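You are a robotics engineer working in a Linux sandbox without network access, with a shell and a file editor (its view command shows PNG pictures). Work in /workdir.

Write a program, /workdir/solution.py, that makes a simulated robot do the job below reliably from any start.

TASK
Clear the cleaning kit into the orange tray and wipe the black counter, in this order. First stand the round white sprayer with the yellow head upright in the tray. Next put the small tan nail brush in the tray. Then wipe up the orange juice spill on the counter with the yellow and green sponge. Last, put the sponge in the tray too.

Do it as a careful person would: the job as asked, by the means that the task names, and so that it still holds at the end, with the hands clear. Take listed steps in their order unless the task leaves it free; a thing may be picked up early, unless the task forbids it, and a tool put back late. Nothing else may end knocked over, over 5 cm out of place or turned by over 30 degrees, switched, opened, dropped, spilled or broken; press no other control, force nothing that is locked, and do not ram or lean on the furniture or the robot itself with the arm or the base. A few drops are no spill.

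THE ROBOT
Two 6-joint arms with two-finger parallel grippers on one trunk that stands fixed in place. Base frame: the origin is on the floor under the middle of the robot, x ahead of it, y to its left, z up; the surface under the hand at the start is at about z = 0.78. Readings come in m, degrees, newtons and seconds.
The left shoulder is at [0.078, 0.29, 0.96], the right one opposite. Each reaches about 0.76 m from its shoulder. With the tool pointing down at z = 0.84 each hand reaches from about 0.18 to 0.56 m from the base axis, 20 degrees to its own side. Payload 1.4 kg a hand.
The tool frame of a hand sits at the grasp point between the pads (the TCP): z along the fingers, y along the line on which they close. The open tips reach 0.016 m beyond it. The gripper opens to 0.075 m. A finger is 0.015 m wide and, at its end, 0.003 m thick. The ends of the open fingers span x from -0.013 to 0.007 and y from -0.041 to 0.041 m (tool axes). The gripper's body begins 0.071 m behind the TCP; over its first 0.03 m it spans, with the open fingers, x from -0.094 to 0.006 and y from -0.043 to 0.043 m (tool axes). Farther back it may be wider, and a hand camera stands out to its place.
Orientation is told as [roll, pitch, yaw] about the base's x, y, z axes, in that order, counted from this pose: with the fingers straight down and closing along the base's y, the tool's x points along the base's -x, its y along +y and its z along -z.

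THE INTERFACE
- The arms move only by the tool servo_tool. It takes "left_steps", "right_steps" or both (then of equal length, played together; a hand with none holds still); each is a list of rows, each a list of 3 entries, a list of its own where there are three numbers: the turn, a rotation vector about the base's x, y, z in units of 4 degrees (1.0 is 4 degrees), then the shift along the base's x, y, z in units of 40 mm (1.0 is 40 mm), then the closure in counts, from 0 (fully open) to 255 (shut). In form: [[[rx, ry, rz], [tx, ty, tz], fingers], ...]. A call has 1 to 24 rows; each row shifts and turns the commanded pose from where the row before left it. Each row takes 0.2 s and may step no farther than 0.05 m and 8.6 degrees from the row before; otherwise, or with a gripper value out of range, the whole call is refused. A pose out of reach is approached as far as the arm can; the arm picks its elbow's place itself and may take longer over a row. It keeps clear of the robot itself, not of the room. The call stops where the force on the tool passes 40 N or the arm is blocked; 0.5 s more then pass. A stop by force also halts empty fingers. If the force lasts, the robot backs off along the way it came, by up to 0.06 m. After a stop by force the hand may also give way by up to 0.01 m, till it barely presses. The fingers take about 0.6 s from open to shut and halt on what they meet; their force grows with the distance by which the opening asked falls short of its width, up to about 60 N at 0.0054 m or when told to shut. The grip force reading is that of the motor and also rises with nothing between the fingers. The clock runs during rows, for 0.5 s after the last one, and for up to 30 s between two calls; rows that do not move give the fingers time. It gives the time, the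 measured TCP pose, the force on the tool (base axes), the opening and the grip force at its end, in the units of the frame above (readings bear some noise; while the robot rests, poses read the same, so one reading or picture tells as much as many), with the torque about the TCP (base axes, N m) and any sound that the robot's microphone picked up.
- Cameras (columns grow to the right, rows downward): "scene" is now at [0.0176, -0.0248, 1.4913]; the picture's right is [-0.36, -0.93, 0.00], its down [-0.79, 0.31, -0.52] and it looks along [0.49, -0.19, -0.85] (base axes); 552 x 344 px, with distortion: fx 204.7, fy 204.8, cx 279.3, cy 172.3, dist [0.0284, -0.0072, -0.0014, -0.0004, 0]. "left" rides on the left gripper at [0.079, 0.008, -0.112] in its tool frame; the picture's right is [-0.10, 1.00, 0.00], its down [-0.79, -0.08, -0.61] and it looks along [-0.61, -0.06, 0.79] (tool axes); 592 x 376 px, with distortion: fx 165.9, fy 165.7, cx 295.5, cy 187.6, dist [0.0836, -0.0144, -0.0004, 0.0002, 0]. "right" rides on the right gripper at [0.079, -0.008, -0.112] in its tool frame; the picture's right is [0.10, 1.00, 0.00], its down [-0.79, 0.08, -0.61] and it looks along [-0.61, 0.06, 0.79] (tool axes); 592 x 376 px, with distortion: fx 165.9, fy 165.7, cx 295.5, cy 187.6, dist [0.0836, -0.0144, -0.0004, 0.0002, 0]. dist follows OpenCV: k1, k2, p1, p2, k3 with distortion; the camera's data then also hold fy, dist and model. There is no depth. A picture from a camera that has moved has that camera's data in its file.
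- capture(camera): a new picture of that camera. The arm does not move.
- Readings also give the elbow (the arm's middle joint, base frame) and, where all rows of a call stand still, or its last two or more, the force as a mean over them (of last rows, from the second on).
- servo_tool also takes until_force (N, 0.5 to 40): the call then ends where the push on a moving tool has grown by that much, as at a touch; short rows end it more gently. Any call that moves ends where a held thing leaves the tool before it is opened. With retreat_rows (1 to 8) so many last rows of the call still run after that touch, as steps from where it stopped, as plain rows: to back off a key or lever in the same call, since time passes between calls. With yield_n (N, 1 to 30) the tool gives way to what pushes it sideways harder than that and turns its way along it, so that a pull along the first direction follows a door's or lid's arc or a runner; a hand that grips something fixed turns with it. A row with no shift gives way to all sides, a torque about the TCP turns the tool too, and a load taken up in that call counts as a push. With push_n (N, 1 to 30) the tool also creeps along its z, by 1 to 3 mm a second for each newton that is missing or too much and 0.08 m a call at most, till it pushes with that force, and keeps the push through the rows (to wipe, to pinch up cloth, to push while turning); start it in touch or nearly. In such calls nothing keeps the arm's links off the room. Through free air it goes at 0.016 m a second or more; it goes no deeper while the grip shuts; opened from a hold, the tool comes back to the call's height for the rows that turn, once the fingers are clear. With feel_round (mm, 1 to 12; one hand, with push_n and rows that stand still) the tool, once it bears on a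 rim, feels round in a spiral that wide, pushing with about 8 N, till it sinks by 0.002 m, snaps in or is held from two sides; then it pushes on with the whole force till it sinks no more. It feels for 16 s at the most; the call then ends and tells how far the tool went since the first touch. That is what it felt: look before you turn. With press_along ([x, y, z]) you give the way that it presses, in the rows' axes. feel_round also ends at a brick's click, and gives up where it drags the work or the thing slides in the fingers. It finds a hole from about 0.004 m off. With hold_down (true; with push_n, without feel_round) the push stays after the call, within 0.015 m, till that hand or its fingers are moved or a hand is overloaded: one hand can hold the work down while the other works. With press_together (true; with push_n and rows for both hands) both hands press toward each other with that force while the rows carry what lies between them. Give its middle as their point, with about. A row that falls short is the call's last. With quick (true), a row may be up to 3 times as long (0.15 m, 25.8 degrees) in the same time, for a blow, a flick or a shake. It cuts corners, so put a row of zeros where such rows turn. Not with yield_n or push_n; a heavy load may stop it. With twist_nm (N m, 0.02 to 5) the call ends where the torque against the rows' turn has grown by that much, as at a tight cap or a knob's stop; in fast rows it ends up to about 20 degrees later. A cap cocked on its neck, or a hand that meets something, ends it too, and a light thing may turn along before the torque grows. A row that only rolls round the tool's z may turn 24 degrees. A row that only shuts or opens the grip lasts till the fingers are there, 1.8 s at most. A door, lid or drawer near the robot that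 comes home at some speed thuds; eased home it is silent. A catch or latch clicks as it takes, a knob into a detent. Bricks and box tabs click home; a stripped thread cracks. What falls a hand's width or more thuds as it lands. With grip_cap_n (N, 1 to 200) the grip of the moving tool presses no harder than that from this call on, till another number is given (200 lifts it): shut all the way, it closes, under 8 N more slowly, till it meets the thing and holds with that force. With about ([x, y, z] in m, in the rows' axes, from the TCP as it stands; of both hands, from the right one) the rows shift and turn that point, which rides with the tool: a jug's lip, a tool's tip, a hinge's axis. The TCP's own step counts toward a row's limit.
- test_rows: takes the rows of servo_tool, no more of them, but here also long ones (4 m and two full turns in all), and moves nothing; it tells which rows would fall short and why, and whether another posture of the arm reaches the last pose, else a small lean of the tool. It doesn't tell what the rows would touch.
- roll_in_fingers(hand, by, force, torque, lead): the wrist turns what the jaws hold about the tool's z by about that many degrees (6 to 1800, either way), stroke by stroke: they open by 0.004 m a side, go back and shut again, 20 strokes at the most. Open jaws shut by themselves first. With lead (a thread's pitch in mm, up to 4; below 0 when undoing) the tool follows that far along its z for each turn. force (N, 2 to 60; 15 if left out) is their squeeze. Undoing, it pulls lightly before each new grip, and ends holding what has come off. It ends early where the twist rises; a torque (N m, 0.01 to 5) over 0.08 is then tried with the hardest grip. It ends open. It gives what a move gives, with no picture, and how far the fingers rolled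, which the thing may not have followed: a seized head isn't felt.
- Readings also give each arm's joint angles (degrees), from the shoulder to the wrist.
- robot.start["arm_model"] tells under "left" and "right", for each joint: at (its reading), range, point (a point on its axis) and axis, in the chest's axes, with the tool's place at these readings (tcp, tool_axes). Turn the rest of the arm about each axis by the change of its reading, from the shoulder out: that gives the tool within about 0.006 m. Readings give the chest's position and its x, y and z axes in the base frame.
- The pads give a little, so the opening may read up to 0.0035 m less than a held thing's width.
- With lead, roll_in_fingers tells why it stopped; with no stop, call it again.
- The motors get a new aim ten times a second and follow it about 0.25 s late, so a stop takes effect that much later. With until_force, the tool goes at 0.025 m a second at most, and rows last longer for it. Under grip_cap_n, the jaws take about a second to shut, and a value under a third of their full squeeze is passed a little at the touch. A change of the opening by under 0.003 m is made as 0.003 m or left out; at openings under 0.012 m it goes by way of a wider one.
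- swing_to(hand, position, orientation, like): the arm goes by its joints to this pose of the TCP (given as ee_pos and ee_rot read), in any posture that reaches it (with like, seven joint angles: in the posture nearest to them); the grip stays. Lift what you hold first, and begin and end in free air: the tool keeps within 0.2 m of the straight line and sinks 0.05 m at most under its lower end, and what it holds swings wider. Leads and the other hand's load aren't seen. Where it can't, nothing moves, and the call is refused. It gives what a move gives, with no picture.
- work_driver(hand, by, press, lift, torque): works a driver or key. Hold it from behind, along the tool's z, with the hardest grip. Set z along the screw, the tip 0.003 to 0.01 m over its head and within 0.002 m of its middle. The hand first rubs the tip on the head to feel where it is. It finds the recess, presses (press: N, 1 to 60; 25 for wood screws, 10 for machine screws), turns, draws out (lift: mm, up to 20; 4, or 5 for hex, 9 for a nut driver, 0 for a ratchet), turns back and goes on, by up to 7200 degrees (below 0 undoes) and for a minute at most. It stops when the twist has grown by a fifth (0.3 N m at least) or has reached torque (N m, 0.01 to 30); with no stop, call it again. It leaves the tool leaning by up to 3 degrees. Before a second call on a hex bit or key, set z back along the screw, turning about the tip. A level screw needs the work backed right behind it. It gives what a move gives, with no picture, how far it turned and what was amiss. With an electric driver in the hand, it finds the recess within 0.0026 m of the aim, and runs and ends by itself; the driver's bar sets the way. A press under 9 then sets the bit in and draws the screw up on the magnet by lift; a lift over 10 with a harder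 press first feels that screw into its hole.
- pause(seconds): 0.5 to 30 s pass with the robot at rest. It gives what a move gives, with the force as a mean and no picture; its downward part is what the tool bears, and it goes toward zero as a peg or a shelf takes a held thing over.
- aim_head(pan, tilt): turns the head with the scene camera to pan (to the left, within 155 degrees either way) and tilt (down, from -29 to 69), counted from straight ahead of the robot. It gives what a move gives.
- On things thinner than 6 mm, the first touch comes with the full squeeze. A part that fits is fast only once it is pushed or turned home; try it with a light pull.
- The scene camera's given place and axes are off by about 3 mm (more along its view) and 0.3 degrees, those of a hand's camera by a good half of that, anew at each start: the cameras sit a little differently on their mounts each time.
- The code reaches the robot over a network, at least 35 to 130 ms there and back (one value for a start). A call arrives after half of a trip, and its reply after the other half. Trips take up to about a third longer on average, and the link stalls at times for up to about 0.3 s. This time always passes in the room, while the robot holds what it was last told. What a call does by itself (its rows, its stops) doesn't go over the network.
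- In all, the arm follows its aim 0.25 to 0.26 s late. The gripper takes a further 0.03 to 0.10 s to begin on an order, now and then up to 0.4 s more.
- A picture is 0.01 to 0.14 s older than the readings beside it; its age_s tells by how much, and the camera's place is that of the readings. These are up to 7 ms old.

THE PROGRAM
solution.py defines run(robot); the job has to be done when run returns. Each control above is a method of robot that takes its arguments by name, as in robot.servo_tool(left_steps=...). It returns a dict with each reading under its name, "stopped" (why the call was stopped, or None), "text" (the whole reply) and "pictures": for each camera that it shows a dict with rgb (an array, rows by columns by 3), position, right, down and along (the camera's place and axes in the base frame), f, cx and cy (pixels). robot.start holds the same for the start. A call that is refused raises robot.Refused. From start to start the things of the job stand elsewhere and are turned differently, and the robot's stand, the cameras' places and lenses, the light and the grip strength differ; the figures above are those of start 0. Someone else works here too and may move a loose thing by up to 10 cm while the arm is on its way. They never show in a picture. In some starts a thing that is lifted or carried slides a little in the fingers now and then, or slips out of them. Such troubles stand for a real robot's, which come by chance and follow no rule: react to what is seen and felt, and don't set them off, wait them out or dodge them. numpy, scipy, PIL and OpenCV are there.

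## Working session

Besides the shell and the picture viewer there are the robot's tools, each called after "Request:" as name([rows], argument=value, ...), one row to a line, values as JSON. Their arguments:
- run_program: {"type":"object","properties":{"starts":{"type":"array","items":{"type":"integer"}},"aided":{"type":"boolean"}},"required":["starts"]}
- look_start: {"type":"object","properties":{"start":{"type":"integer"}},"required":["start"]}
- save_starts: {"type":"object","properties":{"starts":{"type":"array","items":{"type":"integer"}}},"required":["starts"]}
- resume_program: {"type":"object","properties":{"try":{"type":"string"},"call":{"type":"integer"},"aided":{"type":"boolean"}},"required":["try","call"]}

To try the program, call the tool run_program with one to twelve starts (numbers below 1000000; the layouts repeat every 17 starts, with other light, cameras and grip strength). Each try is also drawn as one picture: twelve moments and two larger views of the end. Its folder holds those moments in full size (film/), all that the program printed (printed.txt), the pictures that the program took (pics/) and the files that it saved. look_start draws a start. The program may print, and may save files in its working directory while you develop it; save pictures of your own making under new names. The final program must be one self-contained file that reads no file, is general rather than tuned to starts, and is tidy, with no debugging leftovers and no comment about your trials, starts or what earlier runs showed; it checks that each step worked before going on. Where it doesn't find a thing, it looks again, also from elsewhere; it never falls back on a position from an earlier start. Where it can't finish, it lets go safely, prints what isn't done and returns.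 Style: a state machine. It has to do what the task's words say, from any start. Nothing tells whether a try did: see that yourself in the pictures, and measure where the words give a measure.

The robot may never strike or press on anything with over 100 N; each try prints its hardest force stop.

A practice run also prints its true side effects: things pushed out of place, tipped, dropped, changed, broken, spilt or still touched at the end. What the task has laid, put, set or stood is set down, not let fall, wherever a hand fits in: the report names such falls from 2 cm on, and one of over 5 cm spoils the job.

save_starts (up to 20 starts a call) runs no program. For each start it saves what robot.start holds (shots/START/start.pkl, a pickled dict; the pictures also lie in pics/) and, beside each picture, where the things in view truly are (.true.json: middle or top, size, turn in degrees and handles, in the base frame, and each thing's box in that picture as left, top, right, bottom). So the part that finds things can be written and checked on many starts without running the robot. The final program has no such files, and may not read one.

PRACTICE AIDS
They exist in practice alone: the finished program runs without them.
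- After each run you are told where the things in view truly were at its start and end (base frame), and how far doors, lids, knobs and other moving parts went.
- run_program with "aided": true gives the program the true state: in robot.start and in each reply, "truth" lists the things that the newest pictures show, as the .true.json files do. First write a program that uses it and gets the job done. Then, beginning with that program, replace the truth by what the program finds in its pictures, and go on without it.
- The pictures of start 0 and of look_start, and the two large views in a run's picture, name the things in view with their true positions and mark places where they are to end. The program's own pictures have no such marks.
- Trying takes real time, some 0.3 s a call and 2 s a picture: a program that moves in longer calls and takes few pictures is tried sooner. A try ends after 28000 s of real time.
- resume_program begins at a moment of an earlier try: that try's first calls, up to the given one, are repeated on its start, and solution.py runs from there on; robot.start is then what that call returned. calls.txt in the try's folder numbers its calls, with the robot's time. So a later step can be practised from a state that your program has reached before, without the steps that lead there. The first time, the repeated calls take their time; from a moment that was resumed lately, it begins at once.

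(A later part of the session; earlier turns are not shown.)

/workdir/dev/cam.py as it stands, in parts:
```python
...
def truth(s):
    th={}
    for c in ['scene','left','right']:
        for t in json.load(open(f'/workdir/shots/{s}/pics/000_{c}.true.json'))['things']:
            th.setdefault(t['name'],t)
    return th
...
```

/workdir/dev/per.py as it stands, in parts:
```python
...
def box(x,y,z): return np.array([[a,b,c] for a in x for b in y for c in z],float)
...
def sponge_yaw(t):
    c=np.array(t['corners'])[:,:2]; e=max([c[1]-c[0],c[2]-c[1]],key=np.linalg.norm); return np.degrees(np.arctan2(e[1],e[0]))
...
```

View /workdir/viz/a.png

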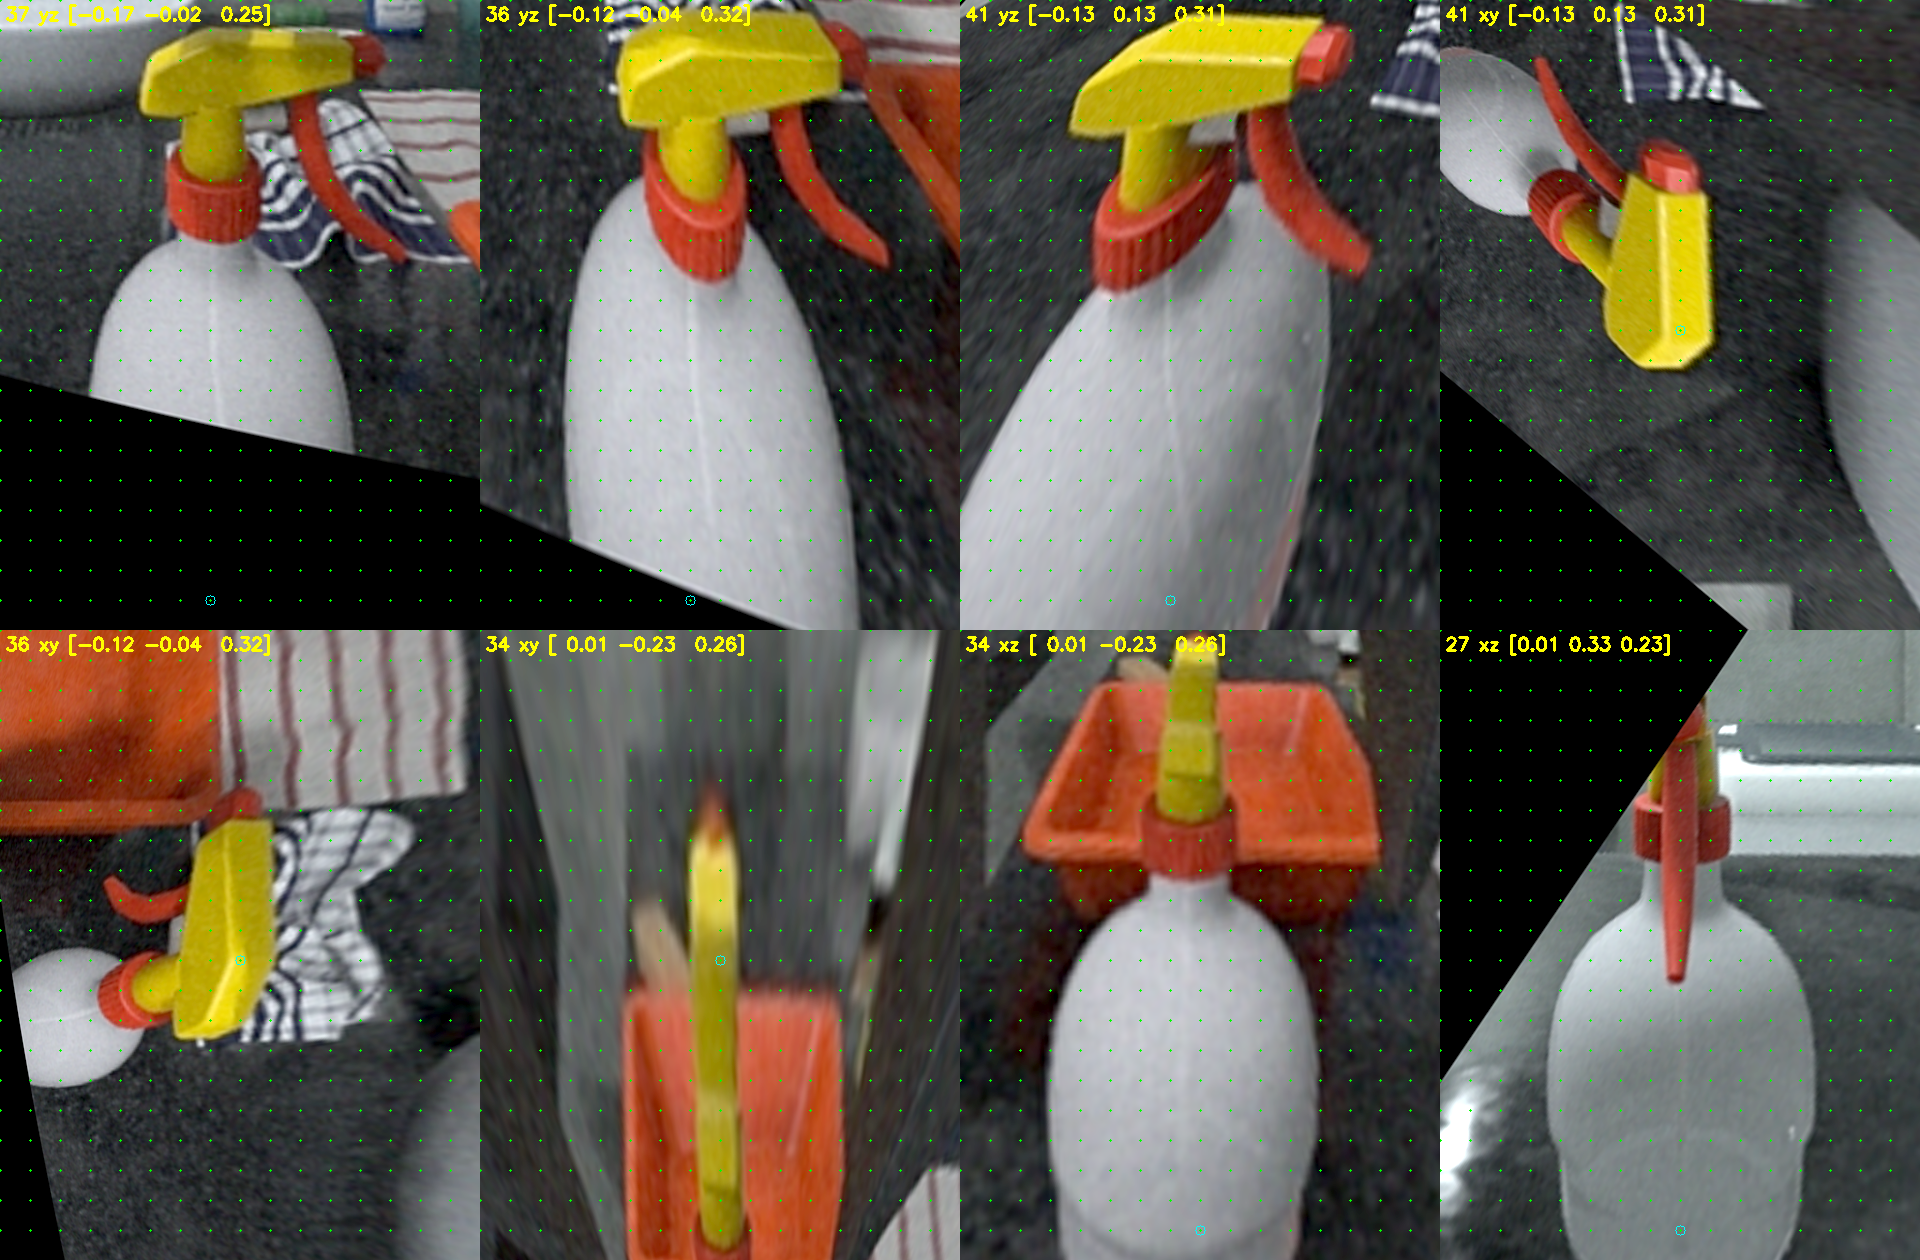

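```bash
cd /workdir
mkdir -p src && cat > src/10_geometry.py <<'EOF'
"""Clear the cleaning kit into the orange tray and wipe the juice off the counter.

A state machine (class Job) does the four steps in order and looks at the result of each.
Things are found by fitting their outlines in the pictures. The tray also serves as the target
against which the arms' joint readings are calibrated. Lengths are in metres, angles in degrees,
and a pose is a 4 x 4 matrix in the base frame; most functions also take stacks of poses.
"""
import itertools

import cv2
import numpy as np
from scipy.ndimage import gaussian_filter1d, map_coordinates
from scipy.spatial.transform import Rotation

COUNTER = 0.78
X, Y, Z = np.eye(3)


class Setback(Exception):
    """A step did not go as planned and has to be tried again."""


# ---------------------------------------------------------------- geometry

def unit(v):
    return v / (np.linalg.norm(v, axis=-1, keepdims=True) + 1e-12)


def wrap(angle, period=360.0):
    return (angle + period / 2) % period - period / 2


def shift(offset):
    offset = np.asarray(offset, float)
    pose = np.tile(np.eye(4), offset.shape[:-1] + (1, 1))
    pose[..., :3, 3] = offset
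    return pose


def turn(rotvec):
    rotvec = np.asarray(rotvec, float)
    pose = np.tile(np.eye(4), rotvec.shape[:-1] + (1, 1))
    matrices = Rotation.from_rotvec(rotvec.reshape(-1, 3), degrees=True).as_matrix()
    pose[..., :3, :3] = matrices.reshape(rotvec.shape[:-1] + (3, 3))
    return pose


def about(axis, angle):
    return turn(np.multiply.outer(angle, axis))


def upright(x, y, z, yaw):
    return shift(np.stack(np.broadcast_arrays(x, y, z), -1)) @ about(Z, yaw)


def tool_turn(heading, lean=0.0, roll=0.0):
    """Fingers down, their tips swung toward the heading by lean, the camera behind them."""
    return about(Z, heading) @ about(X, roll) @ about(Y, 180.0 - np.asarray(lean))


def place_of(pose):
    return pose[..., :3, 3]


def yaw_of(pose):
    return np.degrees(np.arctan2(pose[..., 1, 0], pose[..., 0, 0]))


def tilt_of(pose):
    return np.degrees(np.arccos(np.clip(pose[..., 2, 2], -1, 1)))


def inverse(pose):
    return np.linalg.inv(pose)


def apply(pose, points):
    return points @ np.swapaxes(pose[..., :3, :3], -1, -2) + pose[..., None, :3, 3]


def difference(start, end):
    """The rotation vector and the shift that lead from one pose to another."""
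    rotation = Rotation.from_matrix(end[:3, :3] @ start[:3, :3].T)
    return rotation.as_rotvec(degrees=True), place_of(end) - place_of(start)


def displaced(pose, rotvec, offset):
    """The pose turned about its own origin and shifted, both in the base's axes."""
    return shift(place_of(pose) + offset) @ turn(rotvec) @ shift(-place_of(pose)) @ pose


def between(start, end, step, step_angle=5.0):
    """Evenly spaced poses on the straight way after start, up to end."""
    rotvec, offset = difference(start, end)
    count = int(max(1, np.ceil(np.linalg.norm(offset) / step),
                    np.ceil(np.linalg.norm(rotvec) / step_angle)))
    share = np.arange(1, count + 1)[:, None] / count
    return displaced(start, share * rotvec, share * offset)


def grid(*ranges):
    """All combinations of the ranges, as one array for each."""
    return np.array(list(itertools.product(*ranges)), float).T


def corners(xs, ys, zs):
    return grid(xs, ys, zs).T


def slab(length, width, radius, *heights):
    """The outline of a rounded rectangle at each of the heights."""
    angle = np.radians(np.add.outer([0, 90, 180, 270], np.linspace(0, 90, 5)))
    x = np.array([[1], [-1], [-1], [1]]) * (length / 2 - radius) + radius * np.cos(angle)
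    y = np.array([[1], [1], [-1], [-1]]) * (width / 2 - radius) + radius * np.sin(angle)
    return np.vstack([np.c_[x.ravel(), y.ravel(), np.full(x.size, z)] for z in heights])


def lathe(*profile):
    """Rings round the z axis, each given as (radius, height)."""
    angle = np.linspace(0, 2 * np.pi, 20, endpoint=False)
    return np.vstack([np.c_[r * np.cos(angle), r * np.sin(angle), np.full(20, z)]
                      for r, z in profile])


def box_distance(points, low, high):
    """Signed distance of points from an axis-parallel box."""
    out = np.maximum(np.subtract(low, points), np.subtract(points, high))
    return np.linalg.norm(np.maximum(out, 0), axis=-1) + np.minimum(out.max(-1), 0)


def robust_fit(residuals, spread, scales, start=None):
    """Parameters, expected within spread of zero, that bring most residuals (pixels) to zero."""
    spread = np.asarray(spread, float)
    x = np.zeros(len(spread)) if start is None else start / spread
    steps = np.eye(len(x)) * 1e-3
    for scale in scales:
        for _ in range(6):
            r = residuals(x * spread)
            slope = np.stack([(residuals((x + s) * spread) - r) * 1e3 for s in steps], 1)
            weighted = slope.T * (0.5 / (1 + (r / scale) ** 2) ** 2)
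            change = np.linalg.solve(weighted @ slope + np.eye(len(x)), -weighted @ r - x)
            x = x + change
            if np.abs(change).max() < 0.003:
                break
    return x * spread, residuals(x * spread)


EOF
cat > src/20_shapes.py <<'EOF'
# ---------------------------------------------------------------- shapes
# A thing's frame lies in the middle of its underside, x along its length (or its nozzle).
# "parts" gives, for each colour, the convex solids that make up its outline.

class Tray:
    name = "tray"
    floor, rim = 0.004, 0.058
    half_floor = np.array([0.112, 0.080])
    parts = {"orange": [
        np.vstack([slab(0.276, 0.213, 0.021, 0.0485, 0.0535), slab(0.265, 0.202, 0.016, rim)]),
        np.vstack([slab(0.222, 0.163, 0.011, 0.0005), slab(0.260, 0.194, 0.011, 0.052)])]}

    @classmethod
    def distance(cls, points):
        """Signed distance from the walls and the rim."""
        height = points[..., 2]
        out = box_distance(points[..., :2], -cls.half_floor, cls.half_floor)
        flare = 0.014 * np.clip(height / 0.05, 0, 1)
        wall = np.maximum(np.maximum(flare - out, out - flare - 0.005), height - cls.rim)
        lip = box_distance(np.stack([out, height], -1), [0.014, 0.048], [0.027, cls.rim])
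        return np.minimum(wall, lip)


class Block:
    """A flat, box-like thing that is taken across its width."""

    @classmethod
    def distance(cls, points):
        return box_distance(points, cls.size * [-0.5, -0.5, 0], cls.size * [0.5, 0.5, 1])

    @classmethod
    def skin(cls):
        return corners(np.linspace(-0.5, 0.5, 7), (-0.5, 0, 0.5), (0, 1)) * cls.size


class Brush(Block):
    name = "nail brush"
    size = np.array([0.095, 0.036, 0.034])
    parts = {"tan": [np.vstack([slab(0.0946, 0.0356, 0.012, 0.018, 0.0295),
                                slab(0.0866, 0.0276, 0.008, 0.034)])]}


class Sponge(Block):
    name = "sponge"
    size = np.array([0.094, 0.064, 0.032])
    parts = {"sponge": [slab(0.0905, 0.062, 0.003, 0.002, 0.0295)]}


class Sprayer:
    name = "sprayer"
    profile = ((0.036, 0), (0.040, 0.015), (0.044, 0.05), (0.0435, 0.065), (0.040, 0.08),
               (0.032, 0.097), (0.021, 0.109), (0.013, 0.114))
    head = np.array([[x, y, z] for y in (-0.0085, 0.0085) for x, z in (
        (-0.023, 0.163), (-0.022, 0.175), (-0.003, 0.189), (0.047, 0.188), (0.047, 0.174),
        (0.005, 0.164))])
    parts = {"yellow": [head, lathe((0.0105, 0.143), (0.0105, 0.166))],
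             "white": [lathe(*profile), lathe((0.013, 0.11), (0.013, 0.125))]}

    @classmethod
    def distance(cls, points):
        off_axis = np.linalg.norm(points[..., :2], axis=-1)
        along = points[..., 2] - np.clip(points[..., 2], 0.02, 0.07)
        return np.min([np.hypot(off_axis, along) - 0.045,
                       box_distance(points, [-0.016, -0.016, 0.11], [0.016, 0.016, 0.145]),
                       box_distance(points, [-0.024, -0.01, 0.143], [0.058, 0.01, 0.19]),
                       box_distance(points, [0.025, -0.006, 0.112], [0.066, 0.006, 0.17])], 0)

    @classmethod
    def skin(cls):
        return np.vstack([lathe(*cls.profile[:6]), cls.head, [[0.066, 0, 0.114], [0.058, 0, 0.18]]])


class Gripper:
    """The hand's shape in its tool frame."""
    widest = 0.075
    # Cross-sections of a finger: z, x of its back and front edges, thickness.
    finger = np.array([[0.016, -0.008, 0.007, 0.003], [-0.005, -0.022, 0.008, 0.007],
                       [-0.045, -0.051, 0.011, 0.018], [-0.066, -0.060, 0.010, 0.024]])

    @classmethod
    def solids(cls, opening):
        """The convex solids that hide part of the hand camera's picture."""
        half = opening / 2
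        solids = [corners((-0.094, 0.006), (-0.048, 0.048), (-0.085, -0.06)),
                  corners((-0.075, -0.014), (-0.03, 0.03), (-0.18, -0.07)),
                  corners((-0.094, 0.01), (-half - 0.024, half + 0.024), (-0.07, -0.06))]
        for side in (-1, 1):
            solids.append(np.vstack([corners((back, front), (side * half, side * (half + t)), (z,))
                                     for z, back, front, t in cls.finger]))
        return solids

    @classmethod
    def fingers(cls, opening):
        depth = np.linspace(-0.016, 0.056, 10)
        back, front, thick = (np.interp(depth, -cls.finger[:, 0], cls.finger[:, k]) for k in (1, 2, 3))
        return np.vstack([corners((b, (b + f) / 2, f), side * (opening / 2 + np.array([0, t])), (-d,))
                          for d, b, f, t in zip(depth, back, front, thick) for side in (-1, 1)])

    @classmethod
    def body(cls, opening):
        half = max(0.048, opening / 2 + 0.024)
        return np.vstack([
            corners(np.linspace(-0.094, 0.01, 6), np.linspace(-half, half, 7), (-0.058,)),
            corners((-0.094, -0.044, 0.006), (-0.045, 0, 0.045), (-0.08, -0.10)),
            corners((-0.074, -0.014), (-0.025, 0.025), (-0.125, -0.15)),
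            corners((0.02, 0.045), (-0.012, 0.012), (-0.116,)),
            corners((0.071, 0.086, 0.101), (-0.021, 0.021), (-0.136, -0.107))])


EOF
cat > src/30_vision.py <<'EOF'
# ---------------------------------------------------------------- vision

class View:
    """A picture and its camera. For a hand camera, hand is the tool's pose as it was read."""

    # Hue range, saturation range and least brightness (of 255).
    COLOURS = {"orange": (4, 20, 0.30, 1.0, 30), "tan": (24, 42, 0.28, 0.85, 32),
               "green": (85, 165, 0.24, 1.0, 14), "yellow": (43, 68, 0.40, 1.0, 20)}

    def __init__(self, picture, hand=None, opening=None):
        axes = np.array([picture["right"], picture["down"], picture["along"]], float).T
        self.pose = shift(picture["position"])
        self.pose[:3, :3] = Rotation.from_matrix(axes).as_matrix()
        self.focal = picture["f"]
        self.matrix = np.array([[picture["f"], 0, picture["cx"]],
                                [0, picture.get("fy", picture["f"]), picture["cy"]], [0, 0, 1.0]])
        self.lens = np.array(picture.get("dist", np.zeros(5)), float)
        self.image = cv2.GaussianBlur(np.asarray(picture["rgb"], np.float32), (0, 0), 0.7)
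        self.hue, self.saturation, value = cv2.split(cv2.cvtColor(self.image / 255, cv2.COLOR_RGB2HSV))
        self.value = value * 255
        hidden = np.ones(self.value.shape, bool)
        hidden[1:-1, 1:-1] = False
        if hand is not None:
            hidden |= self.silhouette(hand, Gripper.solids(opening))
        self.hidden = grown(hidden, 4)

    def project(self, points):
        """Pixels of base-frame points."""
        local = apply(inverse(self.pose), points)
        x, y = np.moveaxis(local[..., :2] / np.maximum(local[..., 2:], 1e-3), -1, 0)
        k1, k2, p1, p2, k3 = self.lens
        r = np.minimum(x * x + y * y, 4.5)
        gain = 1 + r * (k1 + r * (k2 + r * k3))
        flat = np.stack([x * gain + 2 * p1 * x * y + p2 * (r + 2 * x * x),
                         y * gain + 2 * p2 * x * y + p1 * (r + 2 * y * y)], -1)
        return np.clip(flat * np.diag(self.matrix)[:2] + self.matrix[:2, 2], -3000, 3000)

    def rays(self, pixels):
        """Directions of pixels in the camera's own axes."""
        if len(pixels) == 0:
            return np.zeros((0, 3))
        flat = cv2.undistortPointsIter(np.asarray(pixels, float).reshape(-1, 1, 2), self.matrix,
                                       self.lens, None, None, (3, 30, 1e-6))[:, 0]
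        return unit(np.c_[flat, np.ones(len(flat))])

    def on_level(self, pixels, height):
        """Where the pixels' rays come down to that height."""
        rays = self.rays(pixels) @ self.pose[:3, :3].T
        eye = place_of(self.pose)
        return eye + rays * ((height - eye[2]) / np.minimum(rays[:, 2], -0.02))[:, None]

    def silhouette(self, pose, solids):
        mask = np.zeros(self.value.shape, np.uint8)
        for solid in solids:
            points = apply(pose, solid)
            points = points[apply(inverse(self.pose), points)[:, 2] > 0.005]
            if len(points) > 2:
                hull = cv2.convexHull(self.project(points).astype(np.float32))
                cv2.fillConvexPoly(mask, np.round(hull * 8).astype(np.int32), 1, shift=3)
        return mask > 0

    def mask(self, colour):
        if colour == "sponge":
            return cv2.morphologyEx((self.mask("green") | self.mask("yellow")).astype(np.uint8),
                                    cv2.MORPH_CLOSE, np.ones((3, 3))) > 0
        if colour == "white":
            return (self.saturation < 0.25) & (self.value > 62)
        hue0, hue1, least, most, dark = self.COLOURS[colour]
        return ((self.hue >= hue0) & (self.hue <= hue1) & (self.saturation >= least)
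                & (self.saturation <= most) & (self.value >= dark))

    def outline(self, blob):
        """Rays along the part of a blob's edge that is in plain view, to a fraction of a pixel."""
        contours = cv2.findContours(blob.astype(np.uint8), cv2.RETR_EXTERNAL, cv2.CHAIN_APPROX_NONE)[0]
        edge = gaussian_filter1d(max(contours, key=len)[:, 0].astype(float), 1.5, axis=0, mode="wrap")
        along = unit(np.roll(edge, -1, 0) - np.roll(edge, 1, 0))
        outward = np.c_[-along[:, 1], along[:, 0]]
        samples = edge[:, None] + outward[:, None] * np.arange(-3, 3.6, 0.5)[:, None]
        colour = np.stack([map_coordinates(self.image[..., k], samples[..., ::-1].transpose(2, 0, 1),
                                           order=1, mode="nearest") for k in range(3)], -1)
        contrast = colour[:, :1] - colour[:, -1:]
        strength = (contrast ** 2).sum(-1)
        inside = np.clip(((colour - colour[:, -1:]) * contrast).sum(-1) / (strength + 1e-6), 0, 1)
        column, row = np.round(edge).astype(int).T
        keep = ~self.hidden[row, column] & (strength[:, 0] > 100)
        pixels = (edge + outward * (inside.sum(1, keepdims=True) / 2 - 3.25))[keep]
        return self.rays(pixels[::1 + len(pixels) // 250])

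    def gaps(self, pose, solids, rays):
        """By how many pixels each ray passes outside the solids, when they are at that pose."""
        to_camera = inverse(self.pose) @ pose
        gaps = []
        for solid in solids:
            seen = unit(apply(to_camera, solid))
            axis = unit(seen.sum(0))
            across = unit(np.cross(axis, Y))
            flat = seen @ np.c_[across, np.cross(axis, across)] / np.maximum(seen @ axis, 0.05)[:, None]
            hull = seen[cv2.convexHull(flat.astype(np.float32), returnPoints=False)[:, 0]]
            gaps.append((rays @ unit(np.cross(np.roll(hull, -1, 0), hull)).T).max(1))
        return np.min(gaps, 0) * self.focal


def grown(mask, radius):
    disc = cv2.getStructuringElement(cv2.MORPH_ELLIPSE, (2 * radius + 1, 2 * radius + 1))
    return cv2.dilate(mask.astype(np.uint8), disc) > 0


def blobs(mask, least=15):
    """The mask's connected patches, largest first."""
    mask = cv2.morphologyEx(mask.astype(np.uint8), cv2.MORPH_OPEN, np.ones((3, 3)))
    _, labels, stats, _ = cv2.connectedComponentsWithStats(mask)
    order = 1 + np.argsort(-stats[1:, cv2.CC_STAT_AREA])
    return [labels == k for k in order if stats[k, cv2.CC_STAT_AREA] >= least]


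def pixels_of(mask):
    return np.argwhere(mask)[:, ::-1]


def footprint(view, blob, height):
    """Middle, length, width and yaw of the smallest rectangle round a blob at that height."""
    points = view.on_level(pixels_of(blob & grown(~blob, 1)), height)[:, :2]
    middle, sides, yaw = cv2.minAreaRect(points.astype(np.float32))
    return np.array(middle), max(sides), min(sides), yaw + (90 if sides[1] > sides[0] else 0)


def refine(view, shape, pose, edges, spread, scales=(6, 2.5, 1.0)):
    """Fit a pose to outline rays (by colour); spread holds the play in x, y, z and about them.

    Returns the pose and the share of the rays that lie on its outline.
    """
    free = np.flatnonzero(spread)

    def posed(x):
        change = np.zeros(6)
        change[free] = x
        return displaced(pose, change[3:], change[:3])

    def residuals(x):
        trial = posed(x)
        return np.concatenate([view.gaps(trial, shape.parts[c], rays) for c, rays in edges.items()])

    x, gaps = robust_fit(residuals, np.asarray(spread)[free], scales)
    return posed(x), np.mean(np.abs(gaps) < 1.3)


def filled(view, shape, pose, colour):
    """How much of a thing's visible silhouette has its colour, and how much of it is visible."""
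    region = view.silhouette(pose, shape.parts[colour])
    visible = region & ~view.hidden
    return view.mask(colour)[visible].sum() / max(visible.sum(), 1), visible.sum() / max(region.sum(), 1)


def find_tray(view, last=None):
    """The tray's pose; given its last pose, it may be partly hidden."""
    patches = blobs(view.mask("orange"), 150)
    if not patches:
        return None
    rays = np.vstack([view.outline(blob) for blob in patches[:1 if last is None else 3]])
    if len(rays) < 40:
        return None
    middle, _, _, yaw = footprint(view, patches[0], COUNTER + Tray.rim)
    guesses = [upright(*middle, COUNTER, yaw + extra) for extra in (0, 90)]
    pose, share = max((refine(view, Tray, guess, {"orange": rays}, (0.05, 0.05, 0, 0, 0, 20))
                       for guess in guesses + ([] if last is None else [last])), key=lambda f: f[1])
    return pose if share > (0.6 if last is None else 0.3) else None


def find_block(view, shape, near=None, reach=0.15, height_play=0.0):
    """The pose of the brush or the sponge lying flat, if given then within reach of a point."""
    (colour, _), = shape.parts.items()
    best, best_score = None, 0.62
    for blob in blobs(view.mask(colour), 40)[:8]:
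        middle, length, _, yaw = footprint(view, blob, COUNTER + shape.size[2] - 0.006)
        rays = view.outline(blob)
        if not 0.04 < length < 0.26 or len(rays) < 20:
            continue
        if near is not None and np.linalg.norm(middle - near[:2]) > reach:
            continue
        if shape is Sponge and not is_sponge_coloured(view, blob):
            continue
        for guess in block_guesses(view, shape, blob, middle, length, yaw):
            pose, share = refine(view, shape, guess, {colour: rays}, (0.03, 0.03, height_play, 0, 0, 30))
            fill, visible = filled(view, shape, pose, colour)
            score = outline_found(view, shape, pose, colour, rays) * fill + 0.05 * share
            if visible > 0.45 and abs(pose[2, 3] - COUNTER) < 0.02 and score > best_score:
                best, best_score = pose, score
            if score > 0.92:
                break
    return best


def block_guesses(view, shape, blob, middle, length, yaw):
    """Poses to start a fit from: the blob's own, then its ends, as it may run into a neighbour."""
    for extra in (0, 90, 45, -45):
        yield upright(*middle, COUNTER, yaw + extra)
    if length > 1.2 * shape.size[0]:
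        for end, extra in itertools.product((-1, 1), (0, 90, 45, -45)):
            spare = length - (shape.size[0] if extra == 0 else 0.055)
            yield upright(*middle, COUNTER, yaw) @ upright(end * spare / 2, 0, 0, extra)


def outline_found(view, shape, pose, colour, rays):
    """The share of a thing's expected outline along which an edge was seen."""
    region = view.silhouette(pose, shape.parts[colour])
    expected = pixels_of(region & grown(~region, 1) & ~view.hidden)
    rays = rays[np.abs(view.gaps(pose, shape.parts[colour], rays)) < 1.2 + len(expected) / 400]
    if len(expected) < 10 or len(rays) < 10:
        return 0.0
    nearest = np.arccos(np.clip(view.rays(expected) @ rays.T, -1, 1).max(1)) * view.focal
    return np.mean(nearest < 2.5)


def is_sponge_coloured(view, blob):
    """Green alone may be soap, yellow alone the sprayer; the sponge's green is the darker one."""
    green, yellow = (blob & view.mask("green")).sum(), (blob & view.mask("yellow")).sum()
    return green > 0.03 * blob.sum() and (yellow > 0.02 * blob.sum()
                                          or np.median(view.saturation[blob]) < 0.6)


def find_sprayer(view, height_play=0.0, last=None):
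    """The pose of the sprayer standing upright."""
    best, best_score = None, 0.6
    for blob in blobs(view.mask("yellow") & (view.saturation > 0.72), 15)[:3]:
        middle, _, _, yaw = footprint(view, blob, COUNTER + 0.176)
        edges = {"yellow": view.outline(blob)}
        if len(edges["yellow"]) < 12:
            continue
        guesses = [upright(*middle, COUNTER, yaw + extra) @ shift([-0.008, 0, 0])
                   for extra in (0, 180, 90, -90)]
        for guess in ([] if last is None else [last]) + guesses:
            pose, _ = refine(view, Sprayer, guess, edges, (0.03, 0.03, 0, 0, 0, 40), (4, 1.5))
            pose, score = fit_sprayer(view, pose, edges, (0.02, 0.02, height_play, 0, 0, 20))
            if score > best_score:
                best, best_score = pose, score
            if score > 0.88:
                return best
    return best


def fit_sprayer(view, pose, edges, spread):
    """Refine the sprayer's pose with the outline of its body as well; returns it with a score."""
    body = blobs(view.mask("white") & grown(view.silhouette(pose, Sprayer.parts["white"]), 9), 60)
    if not body:
        return pose, 0.0
    pose, _ = refine(view, Sprayer, pose, dict(edges, white=view.outline(body[0])), spread, (3, 1.0))
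    on_head = np.mean(np.abs(view.gaps(pose, Sprayer.parts["yellow"], edges["yellow"])) < 1.5)
    fills = [filled(view, Sprayer, pose, colour)[0] for colour in Sprayer.parts]
    return pose, (on_head + sum(fills)) / 3 if min(fills) > 0.45 else 0.0


EOF
cat > dev/build.py <<'EOF'
import glob, sys
src=''.join(open(f).read() for f in sorted(glob.glob('/workdir/src/[0-9]*.py')))
open('/workdir/dev/core.py','w').write(src)
mode=sys.argv[1] if len(sys.argv)>1 else 'dev'
if mode=='final': open('/workdir/solution.py','w').write(src)
elif mode!='core': open('/workdir/solution.py','w').write(src+open('/workdir/dev/wrap.py').read()+(open(sys.argv[2]).read() if len(sys.argv)>2 else ''))
EOF
cat > dev/t14.py <<'EOF'
import sys,time; sys.path.insert(0,'dev')
from core import *
import pickle
from cam import truth
from per import sponge_yaw
np.set_printoptions(precision=1,suppress=True,linewidth=170)
def err(p,c,yaw,per):
    return 'None'.ljust(22) if p is None else ('%5.1f %5.1f %6.1f'%(*(place_of(p)[:2]-c[:2])*1000,wrap(yaw_of(p)-yaw,per))).ljust(22)
for s in range(34):
    d=pickle.load(open(f'shots/{s}/start.pkl','rb')); th=truth(s%17); t=time.process_time(); V=View(d['pictures']['scene'])
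    print('%2d'%s,err(find_tray(V),th['orange tray']['centre'],th['orange tray']['yaw'],180),err(find_sprayer(V),th['water sprayer']['centre'],90,360),
      err(find_block(V,Brush),th['nail brush']['centre'],th['nail brush']['yaw'],180),err(find_block(V,Sponge),th['sponge']['centre'],sponge_yaw(th['sponge']),180),'%.1fs'%(time.process_time()-t))
EOF
python3 dev/build.py core && python3 dev/t14.py
```

```text
 0   7.3  -0.9   -0.3       7.8  -0.8    1.0     None                    19.2  -1.8  -29.9     0.5s
 1   5.0   2.8    0.3       4.0   1.8    3.1       4.5   4.7    0.7       5.5  -6.6   21.6     0.6s
 2  -6.5   0.4   -0.3      -7.0  -0.4   -7.2     None                   None                   0.4s
 3 None                     4.9  -0.7    2.0       2.5   2.4    0.8     None                   0.4s
 4   7.5   4.8    0.3       7.4   3.6   -5.6       6.5   6.1    0.6       5.5   6.3   -1.9     0.4s
 5   5.2  -6.2    0.6       6.7  -8.4    0.9       4.8  -4.7   -0.3     None                   0.4s
 6   2.2   5.6   -0.3       1.5   5.5    2.9       2.1   6.2    1.0       1.7   5.2   -1.9     0.4s
 7   4.0  -0.8    0.2       4.1  -2.8    2.5       4.5  -0.4    0.6     None                   0.4s
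 8   5.6   6.2   -0.2       4.4   7.4    3.5       5.8   6.1   -0.1       4.0   5.0    0.7     0.4s
 9  -0.4  -2.7   -0.2      -0.2  -5.4   -6.7       0.4  -0.5    0.0       0.2  -5.8    0.7     0.4s
10   3.6   4.1   -0.3       3.7   2.5    1.1       3.4   5.5   -0.2     323.8 -267.0    3.7    0.4s
11  -1.7  -9.0   -0.1      -2.5  -7.8    2.1      -1.3 -10.0    0.6      -4.9 -14.2    1.4     0.6s
12   0.4  -2.7    0.3       2.2  -5.0    3.8      -0.4  -1.9    0.2     None                   0.6s
13   7.7   4.6   -0.2       7.7   3.8    2.2       7.7   4.4    0.0       5.7   3.0   -0.0     0.4s
14   0.6   3.6    0.3       1.9   1.2    1.5      -0.2   5.3   -0.1     None                   0.4s
15   9.2  -4.3   -0.1       9.2  -7.7    1.3      10.0  -2.5   -0.5     None                   0.6s
16  -0.1  -2.7    0.1       0.1  -4.2    1.7      -1.1  -1.6    0.3     None                   0.4s
17   5.6  -4.6   -0.2       5.2  -3.4    2.4     None                   None                   0.6s
18   3.2   1.5   -0.0       1.2   0.9    2.7       4.5   3.8   -0.1       5.9 -14.6   31.4     0.6s
19   0.7  -0.7   -0.0       1.5  -1.7    3.4     None                     2.8  -1.8   -1.4     0.6s
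20   9.8  -2.7    0.1       8.1  -2.1    1.9      10.7  -3.6    0.2       8.1  -5.1    0.6     0.5s
21   7.4   1.6    0.2       7.3  -0.2    3.2       4.9   2.7   -0.1      21.1   0.3   -1.1     0.5s
22   8.2   1.0    0.3       8.0  -0.9    4.4       8.8   3.1   -0.4     None                   0.6s
23   2.5   0.2   -0.1       4.0  -1.2    2.9       1.4   0.3    1.3     None                   0.5s
24   8.0   1.1    0.4       8.1  -0.2    3.2       8.0   2.5    0.7     None                   0.6s
25 None                     1.6   4.5    2.2       1.4   4.1    0.2       2.1   3.5   -0.3     0.6s
26   4.3   2.5   -0.6       3.9  -1.6    0.6       6.1   4.1   -0.3       6.0   0.9   -1.3     0.4s
27  -0.1  -2.4    0.0      -0.1  -1.3    3.3      -1.3  -2.1    1.2     None                   0.5s
28   6.9  -4.7    0.0       6.2  -5.3    2.9       6.6  -3.4    0.6       7.3  -4.2   -1.1     0.4s
29 None                     8.9  -2.8    1.2       6.7   5.0    0.0       8.9   4.6   -3.0     0.4s
30   2.7   2.1    0.2       2.9   0.4   -8.2       2.0   3.2    0.4     None                   0.5s
31 None                     9.0  -3.3    4.0      10.9   3.4   -0.5      11.0  -1.8    1.0     0.6s
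32   2.7  -2.5    0.2       3.7  -2.4    3.8       2.4  -2.6    0.1     None                   0.5s
33   9.9  -0.2    0.3      10.2  -1.9   -0.8       9.8   3.1    0.2     393.6 -329.5   76.6    0.4s
```

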